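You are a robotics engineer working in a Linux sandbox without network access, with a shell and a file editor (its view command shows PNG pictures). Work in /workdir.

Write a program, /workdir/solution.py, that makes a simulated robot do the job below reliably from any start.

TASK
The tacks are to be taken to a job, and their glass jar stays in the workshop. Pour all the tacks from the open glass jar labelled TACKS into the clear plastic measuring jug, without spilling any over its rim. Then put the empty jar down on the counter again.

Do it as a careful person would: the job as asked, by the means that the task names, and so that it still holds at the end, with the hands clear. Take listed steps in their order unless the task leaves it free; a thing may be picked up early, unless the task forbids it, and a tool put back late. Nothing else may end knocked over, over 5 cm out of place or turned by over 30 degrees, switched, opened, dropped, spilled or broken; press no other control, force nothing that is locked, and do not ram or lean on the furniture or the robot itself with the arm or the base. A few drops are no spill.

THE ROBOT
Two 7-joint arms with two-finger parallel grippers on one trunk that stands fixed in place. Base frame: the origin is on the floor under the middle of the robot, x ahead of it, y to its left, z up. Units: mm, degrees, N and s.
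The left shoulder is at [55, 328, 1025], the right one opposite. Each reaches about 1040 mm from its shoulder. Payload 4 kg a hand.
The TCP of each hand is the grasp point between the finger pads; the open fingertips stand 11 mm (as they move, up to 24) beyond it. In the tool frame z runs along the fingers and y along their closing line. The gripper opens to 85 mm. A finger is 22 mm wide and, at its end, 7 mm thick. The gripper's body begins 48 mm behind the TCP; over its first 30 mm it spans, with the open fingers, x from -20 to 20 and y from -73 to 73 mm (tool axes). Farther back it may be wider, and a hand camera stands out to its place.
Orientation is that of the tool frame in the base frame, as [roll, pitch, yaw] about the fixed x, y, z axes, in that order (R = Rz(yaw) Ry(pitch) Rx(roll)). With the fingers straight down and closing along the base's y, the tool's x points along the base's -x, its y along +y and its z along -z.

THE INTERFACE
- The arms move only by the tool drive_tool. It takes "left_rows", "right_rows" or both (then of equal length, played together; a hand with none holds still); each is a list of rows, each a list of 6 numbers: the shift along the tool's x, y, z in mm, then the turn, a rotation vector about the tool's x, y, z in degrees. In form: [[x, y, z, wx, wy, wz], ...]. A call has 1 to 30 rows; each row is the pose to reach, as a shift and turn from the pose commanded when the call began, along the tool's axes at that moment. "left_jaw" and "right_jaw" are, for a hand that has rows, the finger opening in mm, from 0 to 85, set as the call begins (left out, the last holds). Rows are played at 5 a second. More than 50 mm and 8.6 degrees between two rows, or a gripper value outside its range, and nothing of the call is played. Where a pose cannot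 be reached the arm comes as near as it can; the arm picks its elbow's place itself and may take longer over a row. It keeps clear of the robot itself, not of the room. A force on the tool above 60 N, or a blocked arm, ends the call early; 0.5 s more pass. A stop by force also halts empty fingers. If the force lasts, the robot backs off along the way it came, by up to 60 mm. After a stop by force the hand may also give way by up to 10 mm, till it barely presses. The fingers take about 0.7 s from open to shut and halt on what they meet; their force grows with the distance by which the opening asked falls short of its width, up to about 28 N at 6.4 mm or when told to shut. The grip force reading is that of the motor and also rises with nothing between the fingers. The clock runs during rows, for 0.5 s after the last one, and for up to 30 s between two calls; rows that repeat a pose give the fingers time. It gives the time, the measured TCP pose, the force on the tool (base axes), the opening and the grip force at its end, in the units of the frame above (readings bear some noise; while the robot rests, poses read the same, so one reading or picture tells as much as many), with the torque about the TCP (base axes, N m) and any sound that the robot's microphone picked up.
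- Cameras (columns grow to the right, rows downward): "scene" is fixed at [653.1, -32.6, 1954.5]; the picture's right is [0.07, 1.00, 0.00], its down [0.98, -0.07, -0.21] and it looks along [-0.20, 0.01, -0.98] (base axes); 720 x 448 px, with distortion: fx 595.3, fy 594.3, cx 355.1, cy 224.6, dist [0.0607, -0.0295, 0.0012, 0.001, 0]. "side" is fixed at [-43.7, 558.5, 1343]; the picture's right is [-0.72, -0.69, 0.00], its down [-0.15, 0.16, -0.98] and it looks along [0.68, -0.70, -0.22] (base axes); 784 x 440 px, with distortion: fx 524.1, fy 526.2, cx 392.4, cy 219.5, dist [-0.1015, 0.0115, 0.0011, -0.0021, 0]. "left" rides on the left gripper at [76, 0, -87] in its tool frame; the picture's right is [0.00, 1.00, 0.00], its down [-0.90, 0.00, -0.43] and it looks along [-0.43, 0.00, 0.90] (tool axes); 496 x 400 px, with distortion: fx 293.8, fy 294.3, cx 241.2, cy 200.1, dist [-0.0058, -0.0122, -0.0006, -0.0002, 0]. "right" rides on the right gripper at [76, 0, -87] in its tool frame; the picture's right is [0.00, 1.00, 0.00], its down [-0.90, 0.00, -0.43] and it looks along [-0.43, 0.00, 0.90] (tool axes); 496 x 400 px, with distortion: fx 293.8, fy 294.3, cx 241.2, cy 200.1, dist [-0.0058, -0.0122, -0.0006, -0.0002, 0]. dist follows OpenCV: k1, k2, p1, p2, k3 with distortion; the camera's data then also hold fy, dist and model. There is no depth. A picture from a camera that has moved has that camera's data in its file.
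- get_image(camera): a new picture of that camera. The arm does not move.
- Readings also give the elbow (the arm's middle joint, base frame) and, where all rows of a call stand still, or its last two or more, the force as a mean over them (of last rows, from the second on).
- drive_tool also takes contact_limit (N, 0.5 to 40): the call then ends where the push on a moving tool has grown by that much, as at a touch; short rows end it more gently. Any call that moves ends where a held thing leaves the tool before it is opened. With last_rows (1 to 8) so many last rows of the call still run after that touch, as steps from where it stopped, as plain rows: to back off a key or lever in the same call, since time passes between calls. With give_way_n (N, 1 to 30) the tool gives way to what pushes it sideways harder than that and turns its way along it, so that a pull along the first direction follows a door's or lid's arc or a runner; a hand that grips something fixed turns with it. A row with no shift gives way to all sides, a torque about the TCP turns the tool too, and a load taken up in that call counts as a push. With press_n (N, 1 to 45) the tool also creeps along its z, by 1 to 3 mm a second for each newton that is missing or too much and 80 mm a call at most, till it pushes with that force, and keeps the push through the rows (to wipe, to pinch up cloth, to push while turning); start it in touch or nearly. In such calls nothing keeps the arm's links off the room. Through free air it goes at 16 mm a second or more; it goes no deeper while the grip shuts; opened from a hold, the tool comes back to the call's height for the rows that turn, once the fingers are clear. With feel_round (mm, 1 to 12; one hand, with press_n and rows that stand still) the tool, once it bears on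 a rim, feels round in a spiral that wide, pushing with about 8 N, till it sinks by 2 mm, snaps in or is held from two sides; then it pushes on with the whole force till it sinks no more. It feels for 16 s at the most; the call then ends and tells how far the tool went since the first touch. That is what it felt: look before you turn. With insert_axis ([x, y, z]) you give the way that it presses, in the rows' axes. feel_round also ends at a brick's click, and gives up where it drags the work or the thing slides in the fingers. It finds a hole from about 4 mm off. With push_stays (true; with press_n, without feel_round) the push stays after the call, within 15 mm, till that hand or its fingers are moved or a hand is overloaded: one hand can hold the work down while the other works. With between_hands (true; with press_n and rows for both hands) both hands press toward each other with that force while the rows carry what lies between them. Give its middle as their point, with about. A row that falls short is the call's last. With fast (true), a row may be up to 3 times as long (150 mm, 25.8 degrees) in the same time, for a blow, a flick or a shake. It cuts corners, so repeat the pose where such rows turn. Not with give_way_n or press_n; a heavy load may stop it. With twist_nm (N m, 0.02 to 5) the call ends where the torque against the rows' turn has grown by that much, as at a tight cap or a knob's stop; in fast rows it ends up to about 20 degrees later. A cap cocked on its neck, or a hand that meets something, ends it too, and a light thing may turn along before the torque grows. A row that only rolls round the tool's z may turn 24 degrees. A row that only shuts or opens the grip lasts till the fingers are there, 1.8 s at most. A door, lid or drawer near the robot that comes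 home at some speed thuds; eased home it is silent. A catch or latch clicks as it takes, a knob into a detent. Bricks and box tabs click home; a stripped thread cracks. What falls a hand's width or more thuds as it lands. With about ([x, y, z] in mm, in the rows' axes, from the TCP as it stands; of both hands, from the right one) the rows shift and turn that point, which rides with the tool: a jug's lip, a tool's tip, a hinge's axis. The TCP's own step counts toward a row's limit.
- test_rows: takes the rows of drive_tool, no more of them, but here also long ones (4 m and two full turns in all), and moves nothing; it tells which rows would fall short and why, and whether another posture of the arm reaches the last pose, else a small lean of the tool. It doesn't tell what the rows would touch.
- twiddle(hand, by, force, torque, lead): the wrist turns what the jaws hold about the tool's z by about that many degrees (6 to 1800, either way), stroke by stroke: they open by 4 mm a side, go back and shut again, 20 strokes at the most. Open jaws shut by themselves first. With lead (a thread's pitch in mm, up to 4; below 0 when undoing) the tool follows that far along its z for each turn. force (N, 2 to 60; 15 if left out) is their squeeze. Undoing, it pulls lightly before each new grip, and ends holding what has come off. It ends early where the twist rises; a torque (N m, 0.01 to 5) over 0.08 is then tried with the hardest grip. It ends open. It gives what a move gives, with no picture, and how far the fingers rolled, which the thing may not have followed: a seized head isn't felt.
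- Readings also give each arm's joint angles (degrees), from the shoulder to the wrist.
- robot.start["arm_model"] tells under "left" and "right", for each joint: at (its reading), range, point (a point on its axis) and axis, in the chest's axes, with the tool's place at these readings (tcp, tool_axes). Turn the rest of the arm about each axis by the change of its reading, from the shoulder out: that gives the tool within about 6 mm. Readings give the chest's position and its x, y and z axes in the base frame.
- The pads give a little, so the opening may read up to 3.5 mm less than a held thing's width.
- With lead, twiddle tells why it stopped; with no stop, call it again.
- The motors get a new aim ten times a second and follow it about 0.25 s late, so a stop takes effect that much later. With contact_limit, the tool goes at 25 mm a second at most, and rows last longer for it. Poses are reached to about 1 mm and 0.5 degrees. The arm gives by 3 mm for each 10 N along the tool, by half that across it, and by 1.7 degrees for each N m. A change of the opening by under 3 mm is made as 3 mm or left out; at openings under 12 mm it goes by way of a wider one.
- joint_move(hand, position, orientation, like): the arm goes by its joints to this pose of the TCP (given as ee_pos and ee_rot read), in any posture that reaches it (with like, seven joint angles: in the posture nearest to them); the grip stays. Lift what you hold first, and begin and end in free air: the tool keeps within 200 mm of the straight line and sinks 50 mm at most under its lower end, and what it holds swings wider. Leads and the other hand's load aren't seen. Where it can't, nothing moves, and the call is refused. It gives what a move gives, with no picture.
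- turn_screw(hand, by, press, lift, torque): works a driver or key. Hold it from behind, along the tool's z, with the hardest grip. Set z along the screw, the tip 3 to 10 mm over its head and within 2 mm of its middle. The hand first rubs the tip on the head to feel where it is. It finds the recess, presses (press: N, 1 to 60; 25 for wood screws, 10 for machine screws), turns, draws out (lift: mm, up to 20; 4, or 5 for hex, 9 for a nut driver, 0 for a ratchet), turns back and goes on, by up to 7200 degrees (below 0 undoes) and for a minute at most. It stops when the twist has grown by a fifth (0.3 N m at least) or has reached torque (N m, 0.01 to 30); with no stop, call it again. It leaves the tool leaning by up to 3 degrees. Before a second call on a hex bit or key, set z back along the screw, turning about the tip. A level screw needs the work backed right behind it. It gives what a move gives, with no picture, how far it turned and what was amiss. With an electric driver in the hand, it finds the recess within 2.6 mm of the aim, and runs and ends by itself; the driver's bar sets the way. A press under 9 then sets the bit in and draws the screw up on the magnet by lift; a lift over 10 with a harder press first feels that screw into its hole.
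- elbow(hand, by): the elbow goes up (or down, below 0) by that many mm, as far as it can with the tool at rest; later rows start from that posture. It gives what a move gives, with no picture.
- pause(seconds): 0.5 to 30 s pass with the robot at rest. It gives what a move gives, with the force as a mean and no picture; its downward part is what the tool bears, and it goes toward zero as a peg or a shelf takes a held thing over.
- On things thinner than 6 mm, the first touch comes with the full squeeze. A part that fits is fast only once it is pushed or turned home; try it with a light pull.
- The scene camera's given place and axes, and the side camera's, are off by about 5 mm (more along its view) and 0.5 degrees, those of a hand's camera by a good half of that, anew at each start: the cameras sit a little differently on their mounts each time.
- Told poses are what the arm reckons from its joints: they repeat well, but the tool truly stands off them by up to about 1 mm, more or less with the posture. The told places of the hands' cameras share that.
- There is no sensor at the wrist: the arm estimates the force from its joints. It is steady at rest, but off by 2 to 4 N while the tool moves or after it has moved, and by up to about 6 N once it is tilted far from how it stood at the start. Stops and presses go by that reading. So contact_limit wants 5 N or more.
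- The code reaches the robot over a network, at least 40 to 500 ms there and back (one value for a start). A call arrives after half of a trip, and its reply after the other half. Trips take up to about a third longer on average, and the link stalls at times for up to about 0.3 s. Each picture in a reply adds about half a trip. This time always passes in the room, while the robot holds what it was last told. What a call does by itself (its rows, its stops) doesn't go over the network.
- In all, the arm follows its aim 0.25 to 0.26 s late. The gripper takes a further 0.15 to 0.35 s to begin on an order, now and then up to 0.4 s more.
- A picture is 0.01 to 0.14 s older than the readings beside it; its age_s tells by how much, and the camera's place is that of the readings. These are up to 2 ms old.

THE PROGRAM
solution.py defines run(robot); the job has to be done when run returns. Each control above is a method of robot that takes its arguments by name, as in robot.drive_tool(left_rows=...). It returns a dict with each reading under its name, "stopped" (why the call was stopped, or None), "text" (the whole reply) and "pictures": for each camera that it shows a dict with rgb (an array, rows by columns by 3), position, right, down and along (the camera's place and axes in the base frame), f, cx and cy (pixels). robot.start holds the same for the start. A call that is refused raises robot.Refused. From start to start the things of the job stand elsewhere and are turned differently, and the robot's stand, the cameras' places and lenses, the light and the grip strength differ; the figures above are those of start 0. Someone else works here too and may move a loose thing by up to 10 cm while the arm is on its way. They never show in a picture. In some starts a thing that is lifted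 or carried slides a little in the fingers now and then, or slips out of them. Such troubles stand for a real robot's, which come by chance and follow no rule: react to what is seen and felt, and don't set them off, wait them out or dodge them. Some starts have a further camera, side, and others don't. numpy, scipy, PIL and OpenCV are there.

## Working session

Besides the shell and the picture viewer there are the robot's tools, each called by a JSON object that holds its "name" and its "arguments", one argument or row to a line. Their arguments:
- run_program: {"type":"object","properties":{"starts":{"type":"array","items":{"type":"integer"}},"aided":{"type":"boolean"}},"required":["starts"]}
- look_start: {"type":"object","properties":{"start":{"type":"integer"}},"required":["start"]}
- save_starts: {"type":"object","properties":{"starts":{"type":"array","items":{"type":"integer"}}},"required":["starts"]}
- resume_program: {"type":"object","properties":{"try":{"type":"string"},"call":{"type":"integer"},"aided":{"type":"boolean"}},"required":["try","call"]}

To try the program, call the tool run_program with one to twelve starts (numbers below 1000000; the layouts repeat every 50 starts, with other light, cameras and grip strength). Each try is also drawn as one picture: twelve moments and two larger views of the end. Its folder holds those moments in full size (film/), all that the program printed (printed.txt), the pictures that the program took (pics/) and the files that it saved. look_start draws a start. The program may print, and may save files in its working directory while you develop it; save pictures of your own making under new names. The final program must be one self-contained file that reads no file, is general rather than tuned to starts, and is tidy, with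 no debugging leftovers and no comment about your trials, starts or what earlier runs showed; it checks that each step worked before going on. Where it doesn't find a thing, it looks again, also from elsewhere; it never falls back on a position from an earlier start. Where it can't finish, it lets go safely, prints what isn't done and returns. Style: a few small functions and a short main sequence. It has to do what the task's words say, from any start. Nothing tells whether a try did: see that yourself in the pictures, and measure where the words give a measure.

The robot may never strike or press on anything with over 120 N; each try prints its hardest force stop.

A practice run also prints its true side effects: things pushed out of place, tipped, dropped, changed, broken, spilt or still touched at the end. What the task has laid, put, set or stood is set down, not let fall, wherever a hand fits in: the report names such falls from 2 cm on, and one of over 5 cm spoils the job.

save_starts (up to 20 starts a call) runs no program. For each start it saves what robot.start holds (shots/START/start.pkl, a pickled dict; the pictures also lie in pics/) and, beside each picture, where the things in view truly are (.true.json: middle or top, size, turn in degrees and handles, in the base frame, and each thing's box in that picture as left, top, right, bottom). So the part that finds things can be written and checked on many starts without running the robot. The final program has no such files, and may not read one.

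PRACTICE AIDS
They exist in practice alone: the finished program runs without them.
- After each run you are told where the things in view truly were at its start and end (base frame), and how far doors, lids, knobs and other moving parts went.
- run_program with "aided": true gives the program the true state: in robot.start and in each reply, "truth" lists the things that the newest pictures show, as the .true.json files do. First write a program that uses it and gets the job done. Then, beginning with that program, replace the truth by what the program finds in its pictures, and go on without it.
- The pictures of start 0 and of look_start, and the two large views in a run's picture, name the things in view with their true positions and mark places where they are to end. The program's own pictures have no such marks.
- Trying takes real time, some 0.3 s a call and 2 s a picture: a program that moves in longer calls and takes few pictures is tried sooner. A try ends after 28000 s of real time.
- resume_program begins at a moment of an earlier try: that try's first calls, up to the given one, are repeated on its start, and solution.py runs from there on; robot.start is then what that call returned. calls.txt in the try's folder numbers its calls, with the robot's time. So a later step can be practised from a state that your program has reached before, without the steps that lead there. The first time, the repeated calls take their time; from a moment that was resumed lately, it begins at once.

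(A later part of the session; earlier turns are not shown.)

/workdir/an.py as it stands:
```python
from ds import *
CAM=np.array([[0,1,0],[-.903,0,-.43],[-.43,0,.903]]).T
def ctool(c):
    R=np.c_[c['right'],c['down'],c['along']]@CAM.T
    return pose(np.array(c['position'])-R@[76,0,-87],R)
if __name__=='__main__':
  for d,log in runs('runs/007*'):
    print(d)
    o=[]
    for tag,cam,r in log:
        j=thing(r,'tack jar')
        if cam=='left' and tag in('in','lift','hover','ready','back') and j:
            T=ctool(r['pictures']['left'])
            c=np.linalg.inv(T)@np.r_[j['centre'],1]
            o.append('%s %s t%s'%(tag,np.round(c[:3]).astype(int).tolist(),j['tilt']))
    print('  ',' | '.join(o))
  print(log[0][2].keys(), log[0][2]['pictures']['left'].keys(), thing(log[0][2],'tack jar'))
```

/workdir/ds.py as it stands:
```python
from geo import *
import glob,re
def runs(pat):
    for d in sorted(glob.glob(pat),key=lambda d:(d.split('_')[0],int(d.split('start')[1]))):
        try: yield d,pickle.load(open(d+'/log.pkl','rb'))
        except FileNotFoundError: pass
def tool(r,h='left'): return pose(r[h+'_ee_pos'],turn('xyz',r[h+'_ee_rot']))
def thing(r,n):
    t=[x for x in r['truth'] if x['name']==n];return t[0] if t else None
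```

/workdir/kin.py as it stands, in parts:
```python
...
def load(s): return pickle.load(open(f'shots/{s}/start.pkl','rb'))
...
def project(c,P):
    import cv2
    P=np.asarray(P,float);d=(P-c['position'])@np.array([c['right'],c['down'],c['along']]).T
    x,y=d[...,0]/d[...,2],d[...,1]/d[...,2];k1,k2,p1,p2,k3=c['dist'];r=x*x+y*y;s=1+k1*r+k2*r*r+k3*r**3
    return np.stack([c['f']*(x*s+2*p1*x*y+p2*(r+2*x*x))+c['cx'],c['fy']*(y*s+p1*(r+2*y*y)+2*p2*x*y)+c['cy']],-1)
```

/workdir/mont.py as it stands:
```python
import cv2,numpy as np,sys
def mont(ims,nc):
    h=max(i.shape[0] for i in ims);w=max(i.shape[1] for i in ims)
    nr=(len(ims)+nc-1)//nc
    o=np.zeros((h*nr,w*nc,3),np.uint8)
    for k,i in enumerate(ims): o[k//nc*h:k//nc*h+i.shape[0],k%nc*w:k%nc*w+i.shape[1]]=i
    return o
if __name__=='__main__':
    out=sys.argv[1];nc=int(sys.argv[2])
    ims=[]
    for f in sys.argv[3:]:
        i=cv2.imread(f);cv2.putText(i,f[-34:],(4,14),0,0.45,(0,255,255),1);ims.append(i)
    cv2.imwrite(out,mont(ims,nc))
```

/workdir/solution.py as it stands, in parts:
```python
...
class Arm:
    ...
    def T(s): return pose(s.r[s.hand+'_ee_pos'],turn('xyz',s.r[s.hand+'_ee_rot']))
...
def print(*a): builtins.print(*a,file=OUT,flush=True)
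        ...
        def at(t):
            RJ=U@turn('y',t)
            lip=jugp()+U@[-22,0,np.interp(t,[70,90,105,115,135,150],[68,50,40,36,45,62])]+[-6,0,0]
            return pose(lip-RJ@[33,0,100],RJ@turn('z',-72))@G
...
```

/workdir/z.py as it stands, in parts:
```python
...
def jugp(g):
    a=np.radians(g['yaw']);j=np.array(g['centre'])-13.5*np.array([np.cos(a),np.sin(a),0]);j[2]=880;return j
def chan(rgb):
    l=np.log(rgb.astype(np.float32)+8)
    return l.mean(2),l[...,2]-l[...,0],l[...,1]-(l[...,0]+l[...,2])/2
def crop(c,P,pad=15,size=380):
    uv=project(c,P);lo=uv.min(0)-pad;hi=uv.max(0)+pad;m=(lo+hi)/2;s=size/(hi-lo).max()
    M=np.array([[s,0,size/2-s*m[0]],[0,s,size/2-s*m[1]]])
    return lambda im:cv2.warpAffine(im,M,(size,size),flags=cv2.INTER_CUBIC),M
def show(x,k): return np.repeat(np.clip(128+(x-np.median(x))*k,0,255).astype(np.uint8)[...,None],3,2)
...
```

View /workdir/v/a.png

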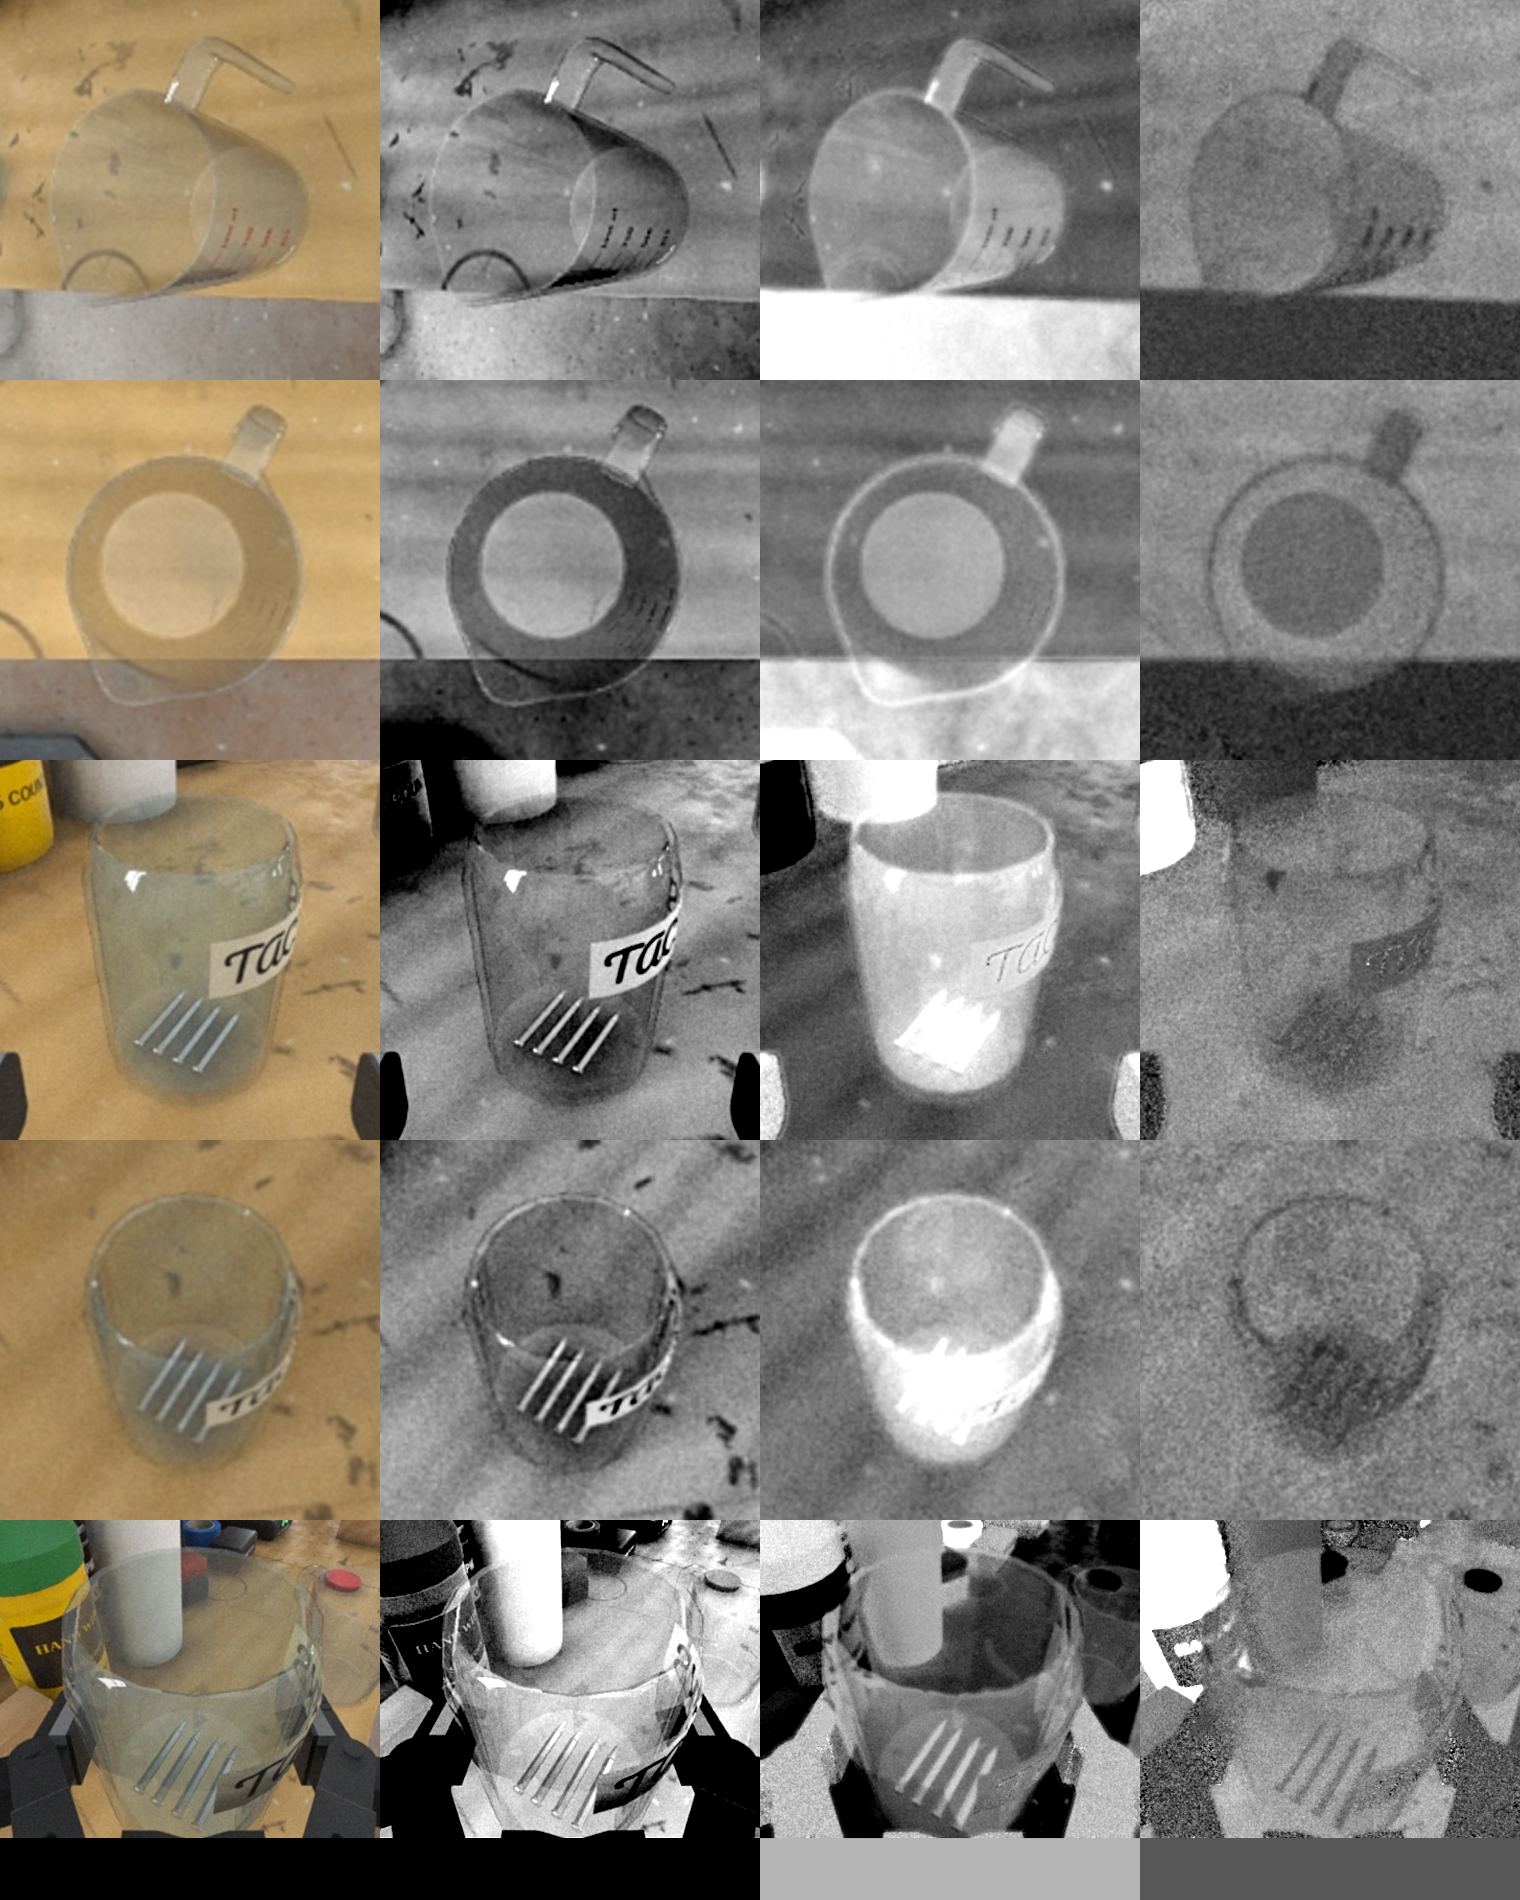

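```bash
cd /workdir && python -c "import matplotlib; print(matplotlib.__version__)"; cat > prof.py <<'E'
from z import *
from scipy.ndimage import map_coordinates as mc
def samp(im,uv): return mc(im,[uv[...,1],uv[...,0]],order=1,cval=np.nan)
D=list(runs('runs/007*'))
def each(tags):
    for d,log in D:
        for t,c,r in log:
            if t+':'+c in tags: yield d,r['pictures'][c],r
def base(r,what):
    return jugp(thing(r,'oil measuring jug')) if what=='jug' else np.array(thing(r,'tack jar')['centre'])-[0,0,50]
def ring(what,tags,z,rs,arc):
    out=[]
    for d,p,r in each(tags):
        b=base(r,what);v=np.array(p['position'])-b;a0=np.arctan2(v[1],v[0])
        a=a0+np.radians(arc)[:,None]
        P=np.stack([rs*np.cos(a),rs*np.sin(a),z+0*a*rs],-1)+b
        out.append([np.nanmedian(np.gradient(samp(x,project(p,P)),axis=1),0) for x in chan(p['rgb'])[:2]])
    return np.nanmedian(out,0)/(rs[1]-rs[0])
def side(what,tags,z,rs):
    out=[]
    for d,p,r in each(tags):
        b=base(r,what);v=np.array(p['position'])-b;a0=np.arctan2(v[1],v[0]);D_=np.hypot(*v[:2])
        s=np.array([-1,1])[:,None,None];a=a0+s*np.arccos(rs/D_)+0*z[:,None]
        P=np.stack([rs*np.cos(a),rs*np.sin(a),z[:,None]+0*a],-1)+b
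        out.append([np.nanmedian(np.gradient(samp(x,project(p,P)),axis=2),1).mean(0) for x in chan(p['rgb'])[:2]])
    return np.nanmedian(out,0)/(rs[1]-rs[0])
def pr(n,rs,o):
    print(n);print('  r',' '.join('%4d'%x for x in rs));print('  L',' '.join('%4d'%x for x in o[0]*1000));print('  C',' '.join('%4d'%x for x in o[1]*1000))
if __name__=='__main__':
    far=np.arange(120,241,4);near=np.arange(-60,61,4);al=np.arange(0,360,5)
    rs=np.arange(26,44.)
    for tg in(['pre:left'],['high:left'],['inside:left']):
        pr('jar rim far %s'%tg,rs,ring('jar',tg,100,rs,far));pr('jar rim near',rs,ring('jar',tg,100,rs,near));pr('jar bot near',rs,ring('jar',tg,0,rs,near))
    for z in range(5,100,15): pr('jar side %d'%z,rs,side('jar',['pre:left'],np.arange(z-5,z+5.),rs))
    rs=np.arange(50,68.)
    for tg in(['inside:right'],['watch:right']): pr('jug rim far %s'%tg,rs,ring('jug',tg,145,rs,far));pr('jug rim near',rs,ring('jug',tg,145,rs,near))
    rs=np.arange(38,56.)
    for tg in(['inside:right'],['watch:right']): pr('jug floor far %s'%tg,rs,ring('jug',tg,2,rs,far));pr('jug floor near',rs,ring('jug',tg,2,rs,near))
    rs=np.arange(44,64.)
    for z in range(15,140,30): pr('jug side %d'%z,rs,side('jug',['watch:right'],np.arange(z-10,z+10.),rs))
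E
python prof.py 2>/dev/null
```

```text
jar rim far ['pre:left']
  r   26   27   28   29   30   31   32   33   34   35   36   37   38   39   40   41   42   43
  L    1    4    0   -1   -4   -2   -1    0    2    2    1    3    3    5    4    1    1    1
  C   -1   -2   -2   -2   -3   -6   -4   -1    0    0    0    0   -1   -1    0    0    0    0
jar rim near
  r   26   27   28   29   30   31   32   33   34   35   36   37   38   39   40   41   42   43
  L    3    4    0    2    0    0    0    1    0    1   -1   -1   -4   -4   -1   -1   -3   -7
  C    3    1    1    2    1    0    0    2    0   -2   -4   -4   -5  -10   -7   -6   -8   -9
jar bot near
  r   26   27   28   29   30   31   32   33   34   35   36   37   38   39   40   41   42   43
  L    6    8    8    6    5    2    6    7   10    9   12    9   11   11    9    7    6    4
  C  -13  -12  -12  -19  -22  -22  -23  -23  -16  -16  -17  -14  -11   -6   -1    0    0    0
jar rim far ['high:left']
  r   26   27   28   29   30   31   32   33   34   35   36   37   38   39   40   41   42   43
  L    0   -1   -1    0    7    0   -3    0   -3   -6   -3   -3   -2   -2   -2   -3   -3   -3
  C   -4   -3    0   -3   -3   -7  -27  -14  -31  -15  -12   -5   -2   -2   -1   -1   -2   -2
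jar rim near
  r   26   27   28   29   30   31   32   33   34   35   36   37   38   39   40   41   42   43
  L    3    1    1    0   -2   -2    1    0  -17  -12  -10   -6   -2    0    2    2    2    2
  C    6    3   11   20   29   29   25    0   -3  -12  -13  -11  -13  -15  -18  -17  -17  -13
jar bot near
  r   26   27   28   29   30   31   32   33   34   35   36   37   38   39   40   41   42   43
  L    9    8    5    7    6    3    0    4    8   11   13   12   11   13    9    5    6    7
  C  -11  -12  -14  -21  -23  -26  -33  -26  -22  -14  -10   -7   -3   -2   -2    0    0    0
jar rim far ['inside:left']
  r   26   27   28   29   30   31   32   33   34   35   36   37   38   39   40   41   42   43
  L   -3    0    3    0   32   12    8    5    3    1    3    4    2    2    1    2    1    0
  C   29   24   20   12    3   -8  -36  -42  -28  -15   -7   -1   -1    0    0    1    0    0
jar rim near
  r   26   27   28   29   30   31   32   33   34   35   36   37   38   39   40   41   42   43
  L    2    2    0   -3   -5   -6  -14    4   37   25   25   41   11    3    5    5    4    2
  C   -1    0    4   16   42   30   24  -60  -76  -71  -64  -36  -17  -12   -1    0    0    0
jar bot near
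  r   26   27   28   29   30   31   32   33   34   35   36   37   38   39   40   41   42   43
  L    4    4    3    3    3    2    0  -13  -22  -10    1   -3    6   19   22   19   11    6
  C    0    0    0    1    5    0    9    8    4   10   -4  -15  -35  -42  -38  -41  -41  -41
jar side 5
  r   26   27   28   29   30   31   32   33   34   35   36   37   38   39   40   41   42   43
  L   10   10    8    5    2    3    0    0  -14   -2    9   15   13    3    3    3    3    2
  C  -12  -15  -16  -16  -19  -27  -32  -51  -50  -36  -22  -18  -12   -9   -6   -1    0    1
jar side 20
  r   26   27   28   29   30   31   32   33   34   35   36   37   38   39   40   41   42   43
  L    1    1   -3   -3   -1  -11  -10    4   12    2   18   40   13    2    2   -2    0    1
  C   -5   -9  -13  -16  -23  -26  -30  -32  -38  -41  -29  -17  -19  -12   -5   -3    0    0
jar side 35
  r   26   27   28   29   30   31   32   33   34   35   36   37   38   39   40   41   42   43
  L    0    0   -1   -3    0  -12  -14    7   20    0   13   39   19   11    2   -1    1    4
  C   -8   -6  -10  -12  -13  -15  -23  -32  -42  -53  -38  -25  -18  -14   -8   -3    1    1
jar side 50
  r   26   27   28   29   30   31   32   33   34   35   36   37   38   39   40   41   42   43
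  L   -7   -1    5    1   -2   -3  -21   -1   20    7    5   21   27    2   -2    0   -1   -2
  C   -5   -4   -4   -3   -9  -10   -6  -18  -29  -56  -48  -25  -22  -11   -4   -3   -3   -2
jar side 65
  r   26   27   28   29   30   31   32   33   34   35   36   37   38   39   40   41   42   43
  L   -5   -5   -6   -1   -2    3   -7   -7   14   -2   17   31   -5    2   -1   -2   -5   -2
  C   -7   -6   -5   -7   -7   -5    1   -8  -22  -34  -29  -37  -39  -23  -19   -5   -5   -3
jar side 80
  r   26   27   28   29   30   31   32   33   34   35   36   37   38   39   40   41   42   43
  L    0   -8  -12  -15  -12   -5  -29  -19   23   12    1   23   -2    7    4    4    4    0
  C   -9   -9   -9   -9  -12  -18   -9   -7  -17  -46  -45  -36  -44  -30  -16   -6   -3    0
jar side 95
  r   26   27   28   29   30   31   32   33   34   35   36   37   38   39   40   41   42   43
  L    1    0   -7  -13   -4    0  -15  -14  -10    8   12    7    6   -1   -4   -6   -5   -1
  C    1    0    3    7    4   -3  -41  -68  -66  -46  -32  -24  -16   -8   -4   -1    1   -1
jug rim far ['inside:right']
  r   50   51   52   53   54   55   56   57   58   59   60   61   62   63   64   65   66   67
  L    7    5    5    7    5    9   10   15   15    6    0   -2   -2   -1   -2   -3   -3   -3
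  C    1    2    2    3    3    5    5    6    0   -1  -23  -30  -21  -13   -6   -3   -2   -2
jug rim near
  r   50   51   52   53   54   55   56   57   58   59   60   61   62   63   64   65   66   67
  L   -2   -2   -3   -2    4   14   28   51   32   23   10    1    0    0   -1    0    0    1
  C    1    2    6   12   19   23   30   17  -10  -23  -19  -10   -5   -4   -1    0    0    0
jug rim far ['watch:right']
  r   50   51   52   53   54   55   56   57   58   59   60   61   62   63   64   65   66   67
  L    0    0    0    0    0    3    5    5    4    1   -1   -3   -4   -3   -2   -1    0    0
  C    0    0    0    0    1    1    0    0   -3   -9  -16  -16  -16  -12  -10   -6   -5   -4
jug rim near
  r   50   51   52   53   54   55   56   57   58   59   60   61   62   63   64   65   66   67
  L   -5   -4   -5   -4   -3   -1    0    0   -5  -16  -18   -8   -7   -2   -1   -1   -1    0
  C   -3   -1    0    2    8   17   22   20   17    1   -8  -11   -7   -5   -3   -4   -3   -2
jug floor far ['inside:right']
  r   38   39   40   41   42   43   44   45   46   47   48   49   50   51   52   53   54   55
  L    6    5    5    6    5    8    8   10   10    7    0  -12  -27  -33  -27  -18   -8   -2
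  C   -3   -3   -3   -2   -2    0    1    2    0    0   -5  -18  -21  -20  -18  -10   -3   -1
jug floor near
  r   38   39   40   41   42   43   44   45   46   47   48   49   50   51   52   53   54   55
  L    1    1    1    2    2    1    0   -7  -19  -28  -29  -27  -19  -11   -6   -3    0    0
  C   -1   -1   -1   -3   -4   -5   -7  -15  -25  -29  -27  -24  -15   -8   -1    0    1    1
jug floor far ['watch:right']
  r   38   39   40   41   42   43   44   45   46   47   48   49   50   51   52   53   54   55
  L    0    0    1    0    1    0    1    1    3    1    0   -3   -5   -9   -9   -8   -5   -5
  C   -2   -2   -2   -1   -1    0    0    2    3    2    0   -1   -2   -5   -6   -4   -4   -4
jug floor near
  r   38   39   40   41   42   43   44   45   46   47   48   49   50   51   52   53   54   55
  L   -6   -6   -4   -3   -4   -1    0    0    5   12   15   16   14   11    6    3    3    2
  C   -4   -3   -4   -5   -7  -11  -15  -18  -19  -18  -17  -16  -13  -11   -8   -6   -4   -4
jug side 15
  r   44   45   46   47   48   49   50   51   52   53   54   55   56   57   58   59   60   61   62   63
  L    0    3    5   12   18   20   23   20   19   17   17    8    3    4    3    3    2    1    0    1
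  C  -13  -14  -11   -9   -8   -6   -8   -6   -4   -1   -2   -3   -2   -2    0    0    0    0    1    0
jug side 45
  r   44   45   46   47   48   49   50   51   52   53   54   55   56   57   58   59   60   61   62   63
  L  -11   -9    0    3   11   23   26   31   27   36   28   17   16    6    2    1    0    0    0    1
  C  -18  -18  -20  -19  -17  -13   -5   -7   -6   -2   -2   -3   -3   -2   -2   -2   -1    0   -1    0
jug side 75
  r   44   45   46   47   48   49   50   51   52   53   54   55   56   57   58   59   60   61   62   63
  L  -13  -12   -9   -7    0    5   13   23   27   27   26   30   24   17   15    7    0    1    0    0
  C  -11  -11  -11   -8  -13  -13  -12  -15  -13  -13  -13  -11   -6   -6   -5   -5   -4   -2   -2   -3
jug side 105
  r   44   45   46   47   48   49   50   51   52   53   54   55   56   57   58   59   60   61   62   63
  L  -12  -13  -16  -16  -16  -15  -12   -4    0    6   14   22   24   29   18   19   16    9    5    2
  C    5    8   11   15   13    7    0   -7  -16  -21  -15  -15   -8   -9  -13   -6   -6   -5   -4   -3
jug side 135
  r   44   45   46   47   48   49   50   51   52   53   54   55   56   57   58   59   60   61   62   63
  L  -10   -9   -9  -11  -13  -13  -12   -8   -3    0    3    6   11   20   21   17   11   13   12    7
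  C   -4   -3   -3   -4   -6   -6   -6   -5    3    7   10   13    9    4    0   -8  -18  -18  -10   -9Traceback (most recent call last):
  File "<string>", line 1, in <module>
    import matplotlib; print(matplotlib.__version__)
    ^^^^^^^^^^^^^^^^^
ModuleNotFoundError: No module named 'matplotlib'
```

```bash
cd /workdir && cat > per.py <<'E'
import numpy as np
from scipy import ndimage
from scipy.spatial.transform import Rotation as Rot
TOP=880
JAR=dict(foot=(33.5,1),wall=((36,8),(37,85)),rim=(33.5,99),mouth=(30,99))
JUG=dict(foot=(49,2),wall=((49,10),(59,135)),rim=(60.5,145),mouth=(56,145))
PAR=dict(sigma=1.3,k=2.5,big=.1,pw=3,off=8)
def project(p,P):
    d=(P-np.float32(p['position']))@np.float32([p['right'],p['down'],p['along']]).T
    z=np.maximum(d[...,2],1);x,y=np.clip(d[...,0]/z,-1.2,1.2),np.clip(d[...,1]/z,-1.2,1.2)
    k1,k2,p1,p2,k3=p['dist'];r=x*x+y*y;s=1+r*(k1+r*(k2+r*k3))
    return p['f']*(x*s+2*p1*x*y+p2*(r+2*x*x))+p['cx']+1j*(p['fy']*(y*s+p1*(r+2*y*y)+2*p2*x*y)+p['cy'])
def slope(ch,s): return ndimage.gaussian_filter(ch,s,order=(0,1))+1j*ndimage.gaussian_filter(ch,s,order=(1,0))
def edges(p):
    l=np.log(p['rgb'].astype(np.float32)+PAR['off'])
    g=slope(l[...,2]-l[...,0],PAR['sigma']);m=abs(g);n=np.percentile(m,25)
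    return (g/np.hypot(m,PAR['k']*n)/(1+(m/PAR['big'])**2)).astype(np.complex64)
def outline(shape,eye,n=28):
    N=len(eye);a=np.linspace(0,2*np.pi,n+1)
    def circle(r,z,a): return np.broadcast_to(np.c_[r*np.cos(a),r*np.sin(a),z+0*a],(N,len(a),3))
    (r0,z0),(r1,z1)=shape['wall'];z=np.linspace(z0,z1,n//3);r=np.interp(z,[z0,z1],[r0,r1])
    c=(r0+(r1-r0)*(eye[:,2]-z0)/(z1-z0))/np.hypot(eye[:,0],eye[:,1]+1e-6)
    out=[circle(*shape['foot'],a),circle(*shape['rim'],a),circle(*shape['mouth'],a[::-1])]
    for s in(1,-1):
        b=(np.arctan2(eye[:,1],eye[:,0])+s*np.arccos(np.clip(c,-1,1)))[:,None]
        zz=np.where(c[:,None]<1,z,z0)
        rr=np.where(c[:,None]<1,r,r0)
        out.append(np.stack([rr*np.cos(b),rr*np.sin(b),zz],-1)[:,::s])
    return out
def match(p,shape,at,R=None,n=28,parts=False):
    if 'edges' not in p: p['edges']=edges(p)
    E=p['edges'];eye=np.asarray(p['position'])-at
    if R is not None: eye=np.einsum('nji,nj->ni',R,eye)
    tot=0;ln=0;pp=[]
    for c in outline(shape,eye,n):
        if R is not None: c=c@R.transpose(0,2,1)
        uv=project(p,(c+at[:,None]).astype(np.float32));d=np.diff(uv);m=(uv[:,1:]+uv[:,:-1])/2
        g=ndimage.map_coordinates(E,[m.imag,m.real],order=1)
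        L=abs(d);cos=(g*d).imag*0+(g.conj()*d).imag/(L*abs(g)+1e-9)
        v=(abs(g)*cos**PAR['pw']*L).sum(1);tot=tot+v;ln=ln+L.sum(1);pp.append(v/(L.sum(1)+1e-6))
    return np.array(pp).T if parts else tot/(ln+1e-6)
E
cat > ev.py <<'E'
from prof import D,each,base
import per,sys,time,numpy as np
from per import *
def grid(c,r,s):
    a=np.arange(-r,r+.01,s);return np.stack(np.meshgrid(c[0]+a,c[1]+a,[TOP],indexing='ij'),-1).reshape(-1,3)
def local(p,shape,c,r=12):
    g=grid(c,r,1.5);s=match(p,shape,g);g=grid(g[s.argmax()],1.5,.5);s=match(p,shape,g,n=60);return g[s.argmax()],s.max()
if __name__=='__main__':
  np.set_printoptions(precision=2,suppress=True,linewidth=200)
  for what,shape,tags in(('jar',JAR,['survey:left','survey:right','survey:scene','high:left','pre:left','in:left','inside:left']),('jug',JUG,['survey:left','survey:right','survey:scene','watch:right','hover:right','ready:right','inside:right'])):
    for tg in tags:
        o=[];pp=[]
        for d,p,r in each([tg]):
            try: b=base(r,what)
            except TypeError: continue
            x,s=local(p,shape,b,20 if 'scene' in tg else 12);o.append([*(x-b)[:2],s]);pp.append(match(p,shape,x[None],parts=True)[0])
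        o=np.array(o);print(what,tg,len(o),'err',np.hypot(*o[:,:2].T).round().astype(int),'s',(o[:,2]*100).astype(int),np.mean(pp,0))
E
python ev.py
```

```text
jar survey:left 12 err [4 2 6 2 2 2 5 7 5 0 2 2] s [51 54 58 68 61 63 54 52 61 59 51 51] [0.67 0.51 0.48 0.65 0.68]
jar survey:right 12 err [ 9  7  3  2  3 19  0  2  4  7  0  5] s [39 51 35  8 42  0 48 54 45 18 51 47] [0.55 0.19 0.28 0.63 0.52]
jar survey:scene 12 err [ 2  5 15 21 16  9 20 10 16 10 15  5] s [63 52 34 10 57 33 31 57 49 36 34 51] [0.49 0.69 0.07 0.58 0.53]
jar high:left 13 err [6 0 4 4 2 1 5 5 3 5 2 1 2] s [46 62 58 49 60 64 57 55 63 60 61 60 59] [0.67 0.39 0.62 0.73 0.69]
jar pre:left 13 err [8 1 3 5 4 0 7 7 6 6 4 5 5] s [37 54 49 38 48 55 38 34 50 61 59 53 44] [0.55 0.25 0.47 0.78 0.72]
jar in:left 13 err [ 5  0  3 10  3  0  9 10  2  5  2  4  4] s [21 49 28 23 27 43 23 24 33 51 48 36 24] [0.21 0.27 0.39 0.35 0.42]
jar inside:left 12 err [4 1 4 2 0 1 4 1 4 2 4 1] s [57 66 63 59 60 65 64 56 59 54 58 57] [0.38 0.68 0.68 0.   0.  ]
jug survey:left 12 err [ 8  6 11  8  4  5  6  7  7  4  6  3] s [29 29 28 29 27 52 28 42 35 51 32 11] [0.52 0.15 0.28 0.47 0.45]
jug survey:right 12 err [6 5 2 3 3 1 4 0 2 6 3 1] s [51 71 54 62 55 55 65 78 50 56 57 58] [0.55 0.6  0.62 0.49 0.38]
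jug survey:scene 12 err [ 4  6 20  3 13  8 16 11 15  7 11  7] s [62 44 46 38 64 47 48 56 54 44 51 49] [0.62 0.46 0.44 0.51 0.58]
jug watch:right 12 err [7 2 0 2 1 1 3 1 2 5 4 2] s [45 40 43 49 54 52 50 44 48 58 45 54] [0.49 0.52 0.46 0.34 0.43]
jug hover:right 12 err [6 2 0 2 2 1 3 0 2 6 4 2] s [45 41 42 50 53 51 52 47 48 58 45 54] [0.5  0.54 0.45 0.35 0.44]
jug ready:right 12 err [7 3 0 2 2 2 3 0 1 5 3 3] s [34 36 34 38 34 39 36 37 33 47 36 34] [0.44 0.37 0.29 0.39 0.29]
jug inside:right 12 err [6 4 1 3 1 1 4 2 2 5 3 0] s [70 69 73 70 62 75 73 74 72 74 72 73] [0.82 0.61 0.72 0.   0.  ]
```

```bash
cd /workdir && cat > f1.py <<'E'
from prof import *
ims=[]
for d,p,r in list(each(['high:left']))[:6]:
    i=p['rgb'][220:400,:,::-1]
    i=(255*(i/255.)**.6).astype(np.uint8)
    ims.append(cv2.resize(i,None,fx=2,fy=2,interpolation=cv2.INTER_CUBIC));print(d,p['f'],p['fy'],p['cx'],p['cy'],p['dist'],p['rgb'].shape)
cv2.imwrite('v/a.png',mont(ims,2))
from an import ctool
for d,log in D:
    for t,c,r in log[:2]:
        p=r['pictures'][c]
import pickle
for s in range(4):
    st=pickle.load(open(f'shots/{s}/start.pkl','rb'));T=tool(st);p=st['pictures']['left']
    print((np.linalg.inv(T)@np.r_[p['position'],1]).round(1),(T[:3,:3].T@np.c_[p['right'],p['down'],p['along']]).T.round(3).tolist())
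E
python f1.py
```

```text
runs/007_start1 293.8 294.3 241.2 200.1 [-0. -0. -0. -0.  0.] (400, 496, 3)
runs/007_start2 293.8 294.3 241.2 200.1 [-0. -0. -0. -0.  0.] (400, 496, 3)
runs/007_start3 293.8 294.3 241.2 200.1 [-0. -0. -0. -0.  0.] (400, 496, 3)
runs/007_start4 293.8 294.3 241.2 200.1 [-0. -0. -0. -0.  0.] (400, 496, 3)
runs/007_start5 293.8 294.3 241.2 200.1 [-0. -0. -0. -0.  0.] (400, 496, 3)
runs/007_start7 293.8 294.3 241.2 200.1 [-0. -0. -0. -0.  0.] (400, 496, 3)
[ 76.   1. -86.   1.] [[-0.001, 1.0, 0.002], [-0.903, 0.0, -0.429], [-0.429, -0.002, 0.903]]
[ 77.   0. -86.   1.] [[-0.001, 1.0, -0.0], [-0.903, -0.001, -0.429], [-0.429, -0.0, 0.903]]
[ 75.   0. -87.   1.] [[0.001, 1.0, -0.001], [-0.903, 0.0, -0.429], [-0.429, 0.001, 0.903]]
[ 77.   0. -87.   1.] [[-0.001, 1.0, 0.0], [-0.903, -0.001, -0.43], [-0.43, -0.0, 0.903]]
```

View /workdir/v/a.png

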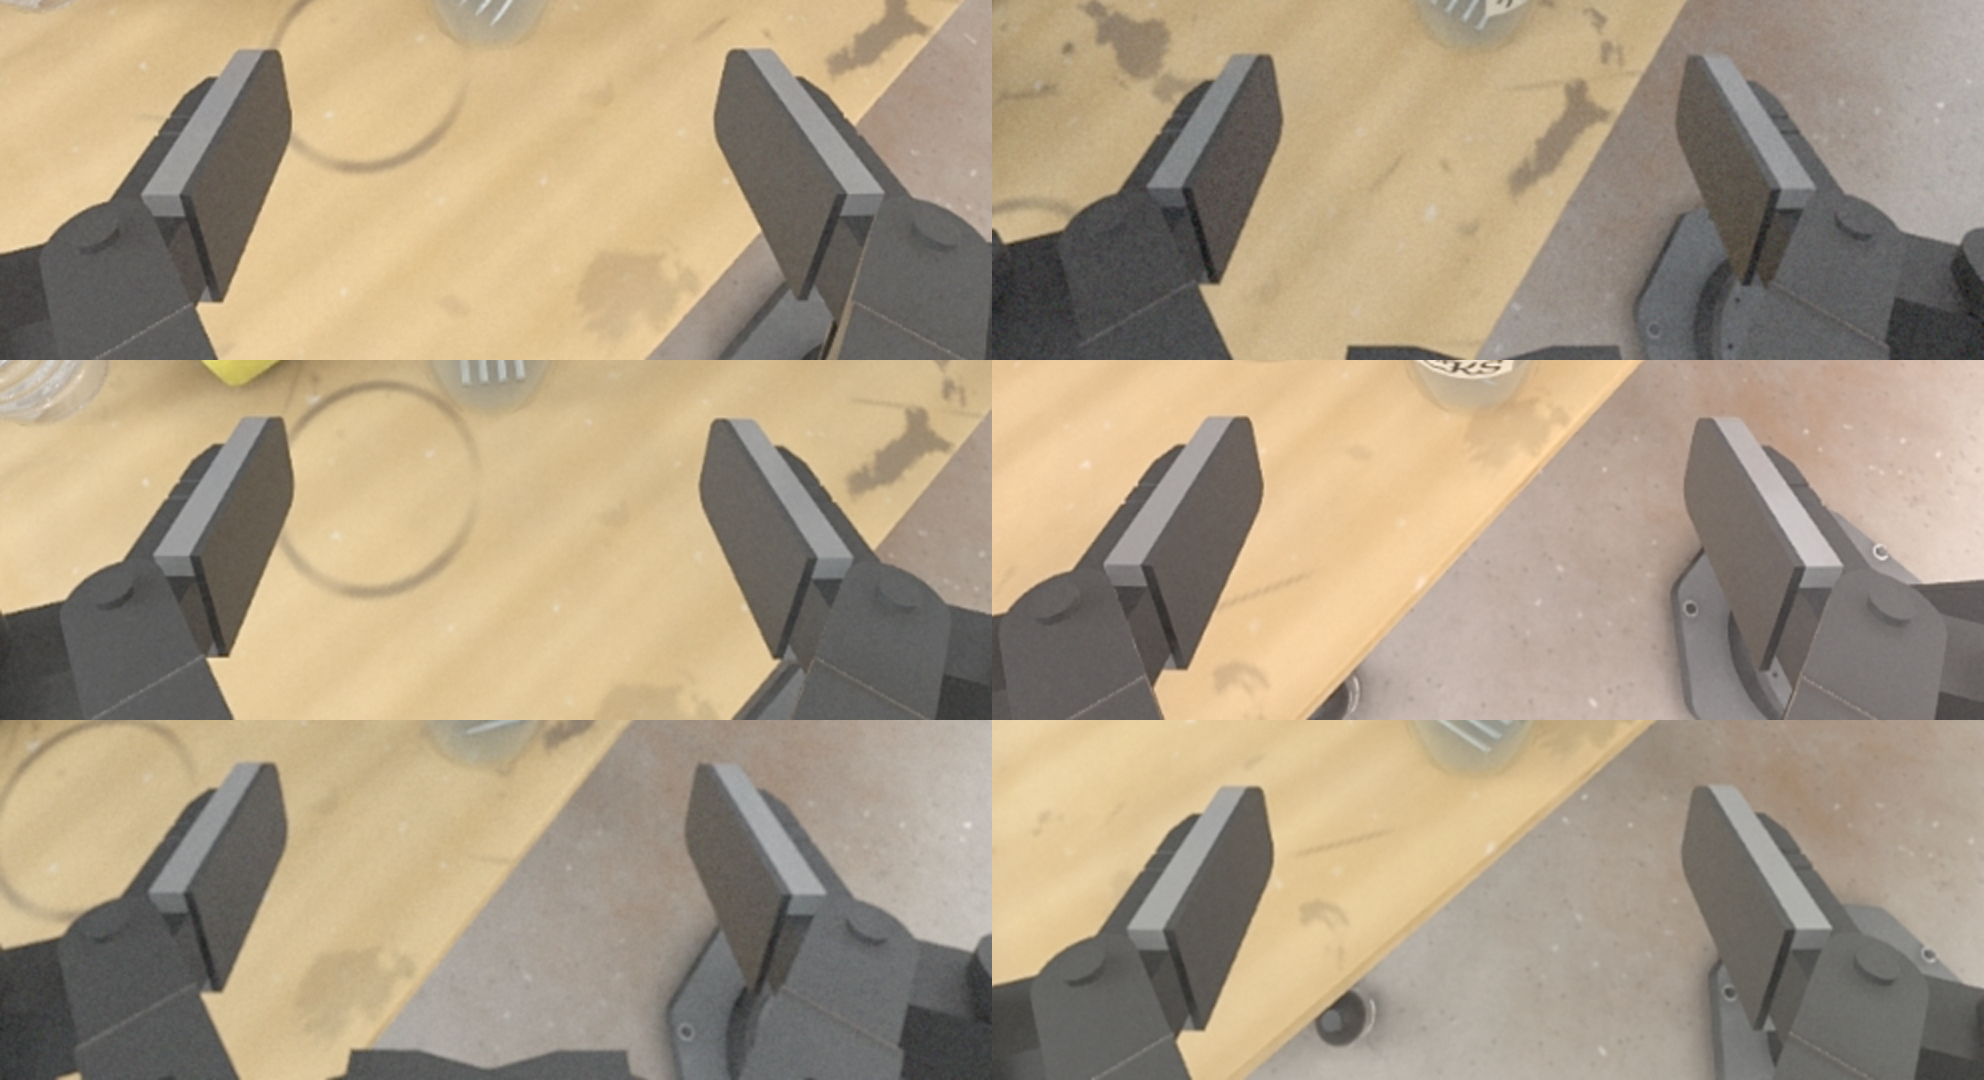

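```bash
cd /workdir && cat > cal.py <<'E'
from ev import *
from an import ctool,CAM
import cv2
def dense(pts,n=8): return np.concatenate([np.linspace(a,b,n,endpoint=False) for a,b in zip(pts[:-1],pts[1:])]+[np.array(pts[-1:])])
PAD=[(11,49.5,2),(10,49.5,10),(9.5,43.5,11),(7,42.5,11),(-7,42.5,11),(-11,42.5,6),(-11,42.5,-26)]
def flux(p,E,curves):
    tot=ln=0
    for c in curves:
        uv=project(p,c.astype(np.float32));d=np.diff(uv);m=(uv[:,1:]+uv[:,:-1])/2
        g=ndimage.map_coordinates(E,[m.imag,m.real],order=1);L=abs(d);cos=(g.conj()*d).imag/(L*abs(g)+1e-9)
        tot=tot+(abs(g)*cos**3*L).sum(1);ln=ln+L.sum(1)
    return tot/ln
def cube(c,r,s):
    a=np.arange(-r,r+.01,s);return np.stack(np.meshgrid(a,a,a,indexing='ij'),-1).reshape(-1,3)+c
def calib(p,PAD=PAD,draw=False):
    T=ctool(p);g=slope(np.log(p['rgb'].astype(np.float32).mean(2)+8),1.5);E=g/np.hypot(abs(g),.1)
    pad=dense(PAD,5);pads=[pad[::-1],pad*[1,-1,1]]
    c=np.zeros(3)
    for r,s in((10,1),(1,.25)):
        G=cube(c,r,s);sc=flux(p,E,[(q-G[:,None])@T[:3,:3].T+T[:3,3] for q in pads]);c=G[sc.argmax()]
    if draw:
        im=cv2.resize((255*(p['rgb'][...,::-1]/255.)**.6).astype(np.uint8),None,fx=4,fy=4,interpolation=cv2.INTER_CUBIC)
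        for q in pads:
            for u in project(p,(q-c)@T[:3,:3].T+T[:3,3]): cv2.circle(im,(int(u.real*4+2),int(u.imag*4+2)),2,(0,0,255),-1)
        cv2.imwrite('v/a.png',im[900:1560,200:1800])
    return c,sc.max()
if __name__=='__main__':
    np.set_printoptions(precision=2,suppress=True,linewidth=200)
    for d,log in D:
        print(d[8:],end=' ')
        for t,c,r in log:
            if t+c in('surveyleft','highleft','preleft','surveyright','watchright'):
                o,s=calib(r['pictures'][c],draw=(d,t)==('runs/007_start3','high'));print(c[0],o,'%.2f'%s,end='|')
        print()
E
python cal.py
```

```text
_start1 l [-0.5 -2.   0. ] 0.54|r [-0.75 -2.   -4.  ] 0.83|r [-0.75 -2.   -4.  ] 0.87|l [-4.   -4.    4.75] 0.80|l [-4.   -4.    4.75] 0.79|
_start2 l [ 2.5  -0.5  -2.25] 0.54|r [ 0.5 -2.   4.5] 0.84|r [ 0.75 -2.    4.75] 0.58|l [ 2.   -0.75 -1.75] 0.66|l [ 1.75 -0.75 -2.  ] 0.75|
_start3 l [ 0.5 -2.5  1. ] 0.56|r [ 1.25  0.5  -2.  ] 0.78|r [ 1.5  0.5 -2. ] 0.78|l [ 0.25 -2.75  1.5 ] 0.84|l [ 0.25 -2.75  1.25] 0.73|
_start4 l [-2.    0.75  5.  ] 0.55|r [-4.5   1.25  4.5 ] 0.84|r [-4.5   1.25  4.5 ] 0.83|l [-2.25  0.5   4.75] 0.56|l [-2.75  0.25  5.25] 0.74|
_start5 l [-0.5  -0.25 -2.5 ] 0.56|r [-2.   -0.5   4.75] 0.83|r [-2.   -0.5   4.75] 0.84|l [-1.   -0.5  -2.25] 0.69|l [-1.25 -0.5  -2.  ] 0.72|
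_start7 l [ 1.5  -0.25  2.25] 0.59|r [ 4.25 -1.25 -4.25] 0.84|r [ 4.5  -1.25 -4.  ] 0.72|l [ 1.   -0.5   2.75] 0.68|l [ 1.   -0.5   2.75] 0.74|
_start8 l [ 0.25  0.25 -0.5 ] 0.58|r [-1.5 -1.   1. ] 0.81|r [-1.75 -1.    1.  ] 0.84|l [ 0.  0. -1.] 0.74|l [ 0.  0. -1.] 0.78|l [ 0.25  0.   -1.75] 0.76|l [ 0.25  0.   -1.5 ] 0.78|
_start9 l [ 3.75  1.   -2.25] 0.58|r [1.   2.75 2.25] 0.83|r [1.75 3.25 2.  ] 0.62|l [ 3.25  0.75 -3.  ] 0.68|l [ 3.    0.75 -2.25] 0.79|
_start10 l [2.   0.   3.25] 0.55|r [ 1.   -0.5  -0.75] 0.78|r [ 1.  -0.5 -0.5] 0.82|l [ 2.   -0.25  3.  ] 0.71|l [ 2.   -0.25  3.25] 0.75|
_start11 l [ 2.75  0.75 -0.5 ] 0.58|r [-0.25  2.5   3.75] 0.83|r [-0.25  2.75  4.5 ] 0.66|l [2.25 0.5  0.  ] 0.78|l [ 2.5   0.5  -0.25] 0.71|
_start12 l [1.5  2.25 3.5 ] 0.65|r [ 0.75 -2.25 -1.  ] 0.80|r [ 0.75 -2.25 -1.  ] 0.73|l [1.5  2.5  4.25] 0.83|l [1.5  2.25 4.  ] 0.77|
_start22 l [ 0.  0. -3.] 0.57|r [ 0.25 -1.25  2.5 ] 0.76|r [ 0.25 -1.25  2.5 ] 0.71|l [-0.75 -0.5  -2.5 ] 0.72|l [-0.75 -0.5  -2.75] 0.72|
```

View /workdir/v/a.png

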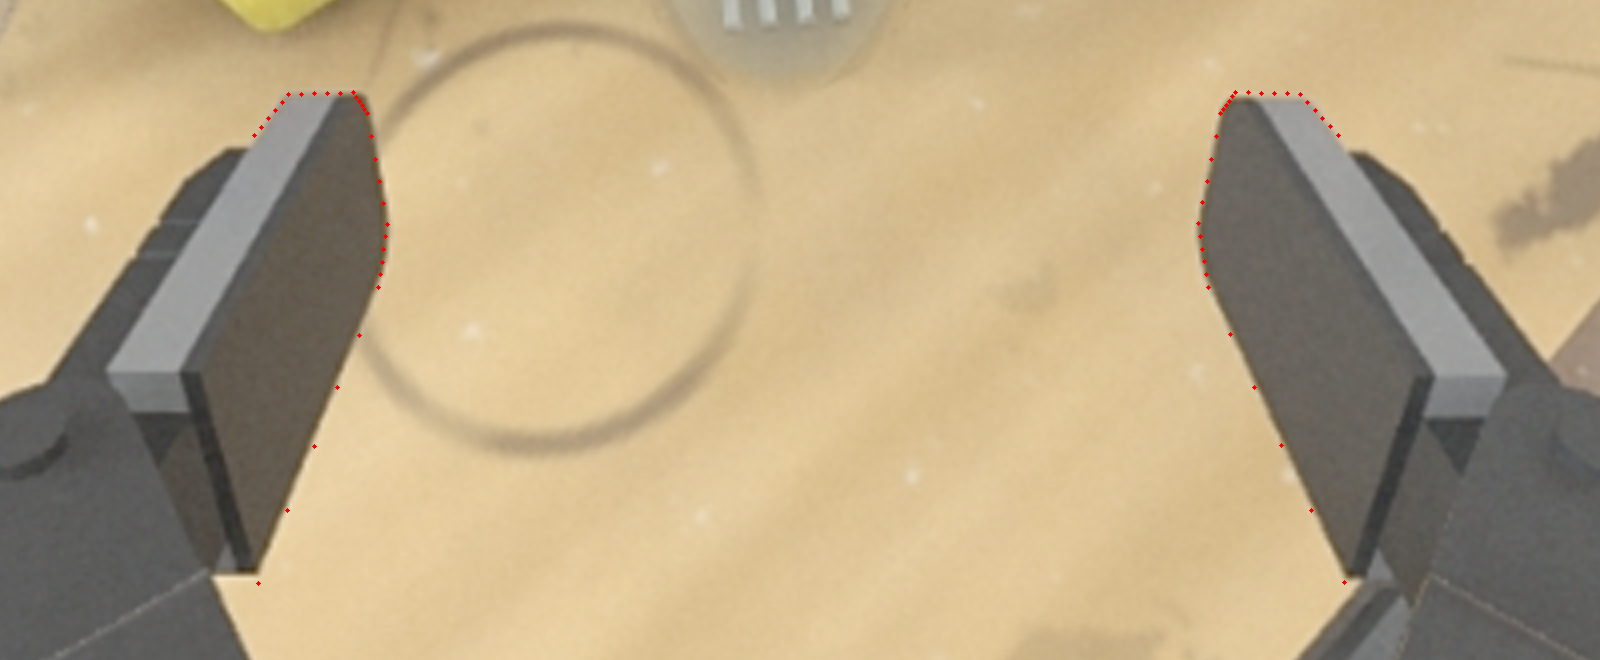

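```bash
cd /workdir && cat > data.py <<'E'
# calibrated dataset cache
from cal import *
from ds import runs,thing
import pickle,os
def build(pat):
    out=[]
    for d,log in runs(pat):
        off={}
        for h in('left','right'):
            cs=[calib(r['pictures'][c]) for t,c,r in log if c==h and t in('survey','high','watch','inside')]
            off[h]=max(cs,key=lambda x:x[1])[0]
        for t,c,r in log:
            p=r['pictures'][c]
            if c in off:
                p['T']=ctool(p);p['position']=np.array(p['position'])+p['T'][:3,:3]@off[c]
            out.append((d,t+':'+c,p,r))
    return out
if not os.path.exists('cache.pkl'): pickle.dump(build('runs/007*'),open('cache.pkl','wb'))
DS=pickle.load(open('cache.pkl','rb'))
def each(tags):
    for d,t,p,r in DS:
        if t in tags: yield d,p,r
E
cat > ev2.py <<'E'
from data import *
np.set_printoptions(precision=1,suppress=True,linewidth=200)
for what,shape,tags in(('jar',JAR,['survey:left','high:left','pre:left','in:left','inside:left']),('jug',JUG,['survey:right','watch:right','ready:right','inside:right'])):
    for tg in tags:
        o=[]
        for d,p,r in each([tg]):
            b=base(r,what)
            x,s=local(p,shape,b,12);u=np.array(p['right'])[:2];u/=np.linalg.norm(u);e=(x-b)[:2];o.append([e@u,e@[-u[1],u[0]],s])
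        o=np.array(o);print(what,tg,'lat',o[:,0].round().astype(int),'dep',o[:,1].round().astype(int),'s',(o[:,2]*100).astype(int))
E
python ev2.py
```

```text
jar survey:left lat [ 1 -2  1 -1 -1  0  3 -1  1  0  1 -2] dep [-2  1 -3  1  0  0  3 -3 -2  3  0 -3] s [54 53 58 66 61 63 54 51 62 58 52 50]
jar high:left lat [ 0  0  1  0  0  1  3  3  1  1 -1  2  0] dep [ 0  1 -1  2  0  2  4  4 -1 -1  1  2  0] s [62 60 59 61 59 65 55 53 59 60 58 61 58]
jar pre:left lat [2 0 1 0 0 0 1 5 0 0 2 2 2] dep [2 3 0 5 0 3 7 6 1 0 3 1 2] s [42 47 50 41 49 54 37 35 52 55 40 51 45]
jar in:left lat [ 1 -1  0  0 -1  0  2  0  1  0  1  1  3] dep [ 4  5  2  6  0  2 10  2  2 -1  2  2  2] s [25 24 37 25 34 35 25 19 24 48 25 30 25]
jar inside:left lat [ 1 -1  0  0 -1 -1  2  0  2 -2  1  1] dep [ 0  1 -2  1 -2  2  2  1  0  3 -1 -2] s [61 67 62 71 61 64 64 61 56 57 54 60]
jug survey:right lat [ 1 -5 -1 -1  1 -2 -4  3  0 -3 -2 -2] dep [ 4 -1  2  1  1  1  1  2  2  1  3  0] s [52 73 56 64 56 60 64 79 51 57 58 56]
jug watch:right lat [ 2 -2  1  1  1 -2 -1  5  1 -1  0  1] dep [ 2 -1  0 -1  0  2  2  2  2  2  2  2] s [47 40 44 47 52 56 50 43 48 59 47 54]
jug ready:right lat [ 2 -3  1  1  1 -2 -2  3  1 -2  1  1] dep [ 3 -1  0 -1  0  2  2  2  1  1  2  2] s [37 37 34 35 33 40 36 37 32 48 36 34]
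jug inside:right lat [ 1 -4  0  0  0 -3 -4  1 -1 -3 -1  0] dep [ 2 -1  2  0  2  2  1  3  2  1  1  2] s [69 71 74 73 71 76 74 74 72 76 72 73]
```

```bash
cd /workdir && cat > ov.py <<'E'
from data import *
from z import crop,show,chan,cyl,mont
def overlay(p,shape,at,R=np.eye(3),size=480,rgb=False):
    P=cyl(shape['rim'][0]+6,0,shape['rim'][1])@R.T+at
    f,M=crop(p,P,size=size);im=f(p['rgb'][...,::-1].copy()) if rgb else show(f(chan(p['rgb'])[1]),170)
    for c in outline(shape,((p['position']-at)@R)[None],40):
        for u in project(p,c[0]@R.T+at): x,y=M@[u.real,u.imag,1];cv2.circle(im,(int(x+.5),int(y+.5)),1,(0,0,255),-1)
    return im
if __name__=='__main__':
    ims=[]
    for tg in('pre:left','in:left'):
        L=list(each([tg]))
        for k in(1,3,6,7): d,p,r=L[k];ims.append(overlay(p,JAR,base(r,'jar')))
    for k in(1,3,6,7): d,p,r=L[k];ims.append(overlay(p,JAR,base(r,'jar'),rgb=True))
    cv2.imwrite('v/a.png',mont(ims,4))
E
python ov.py
```

```text
(no output)
```

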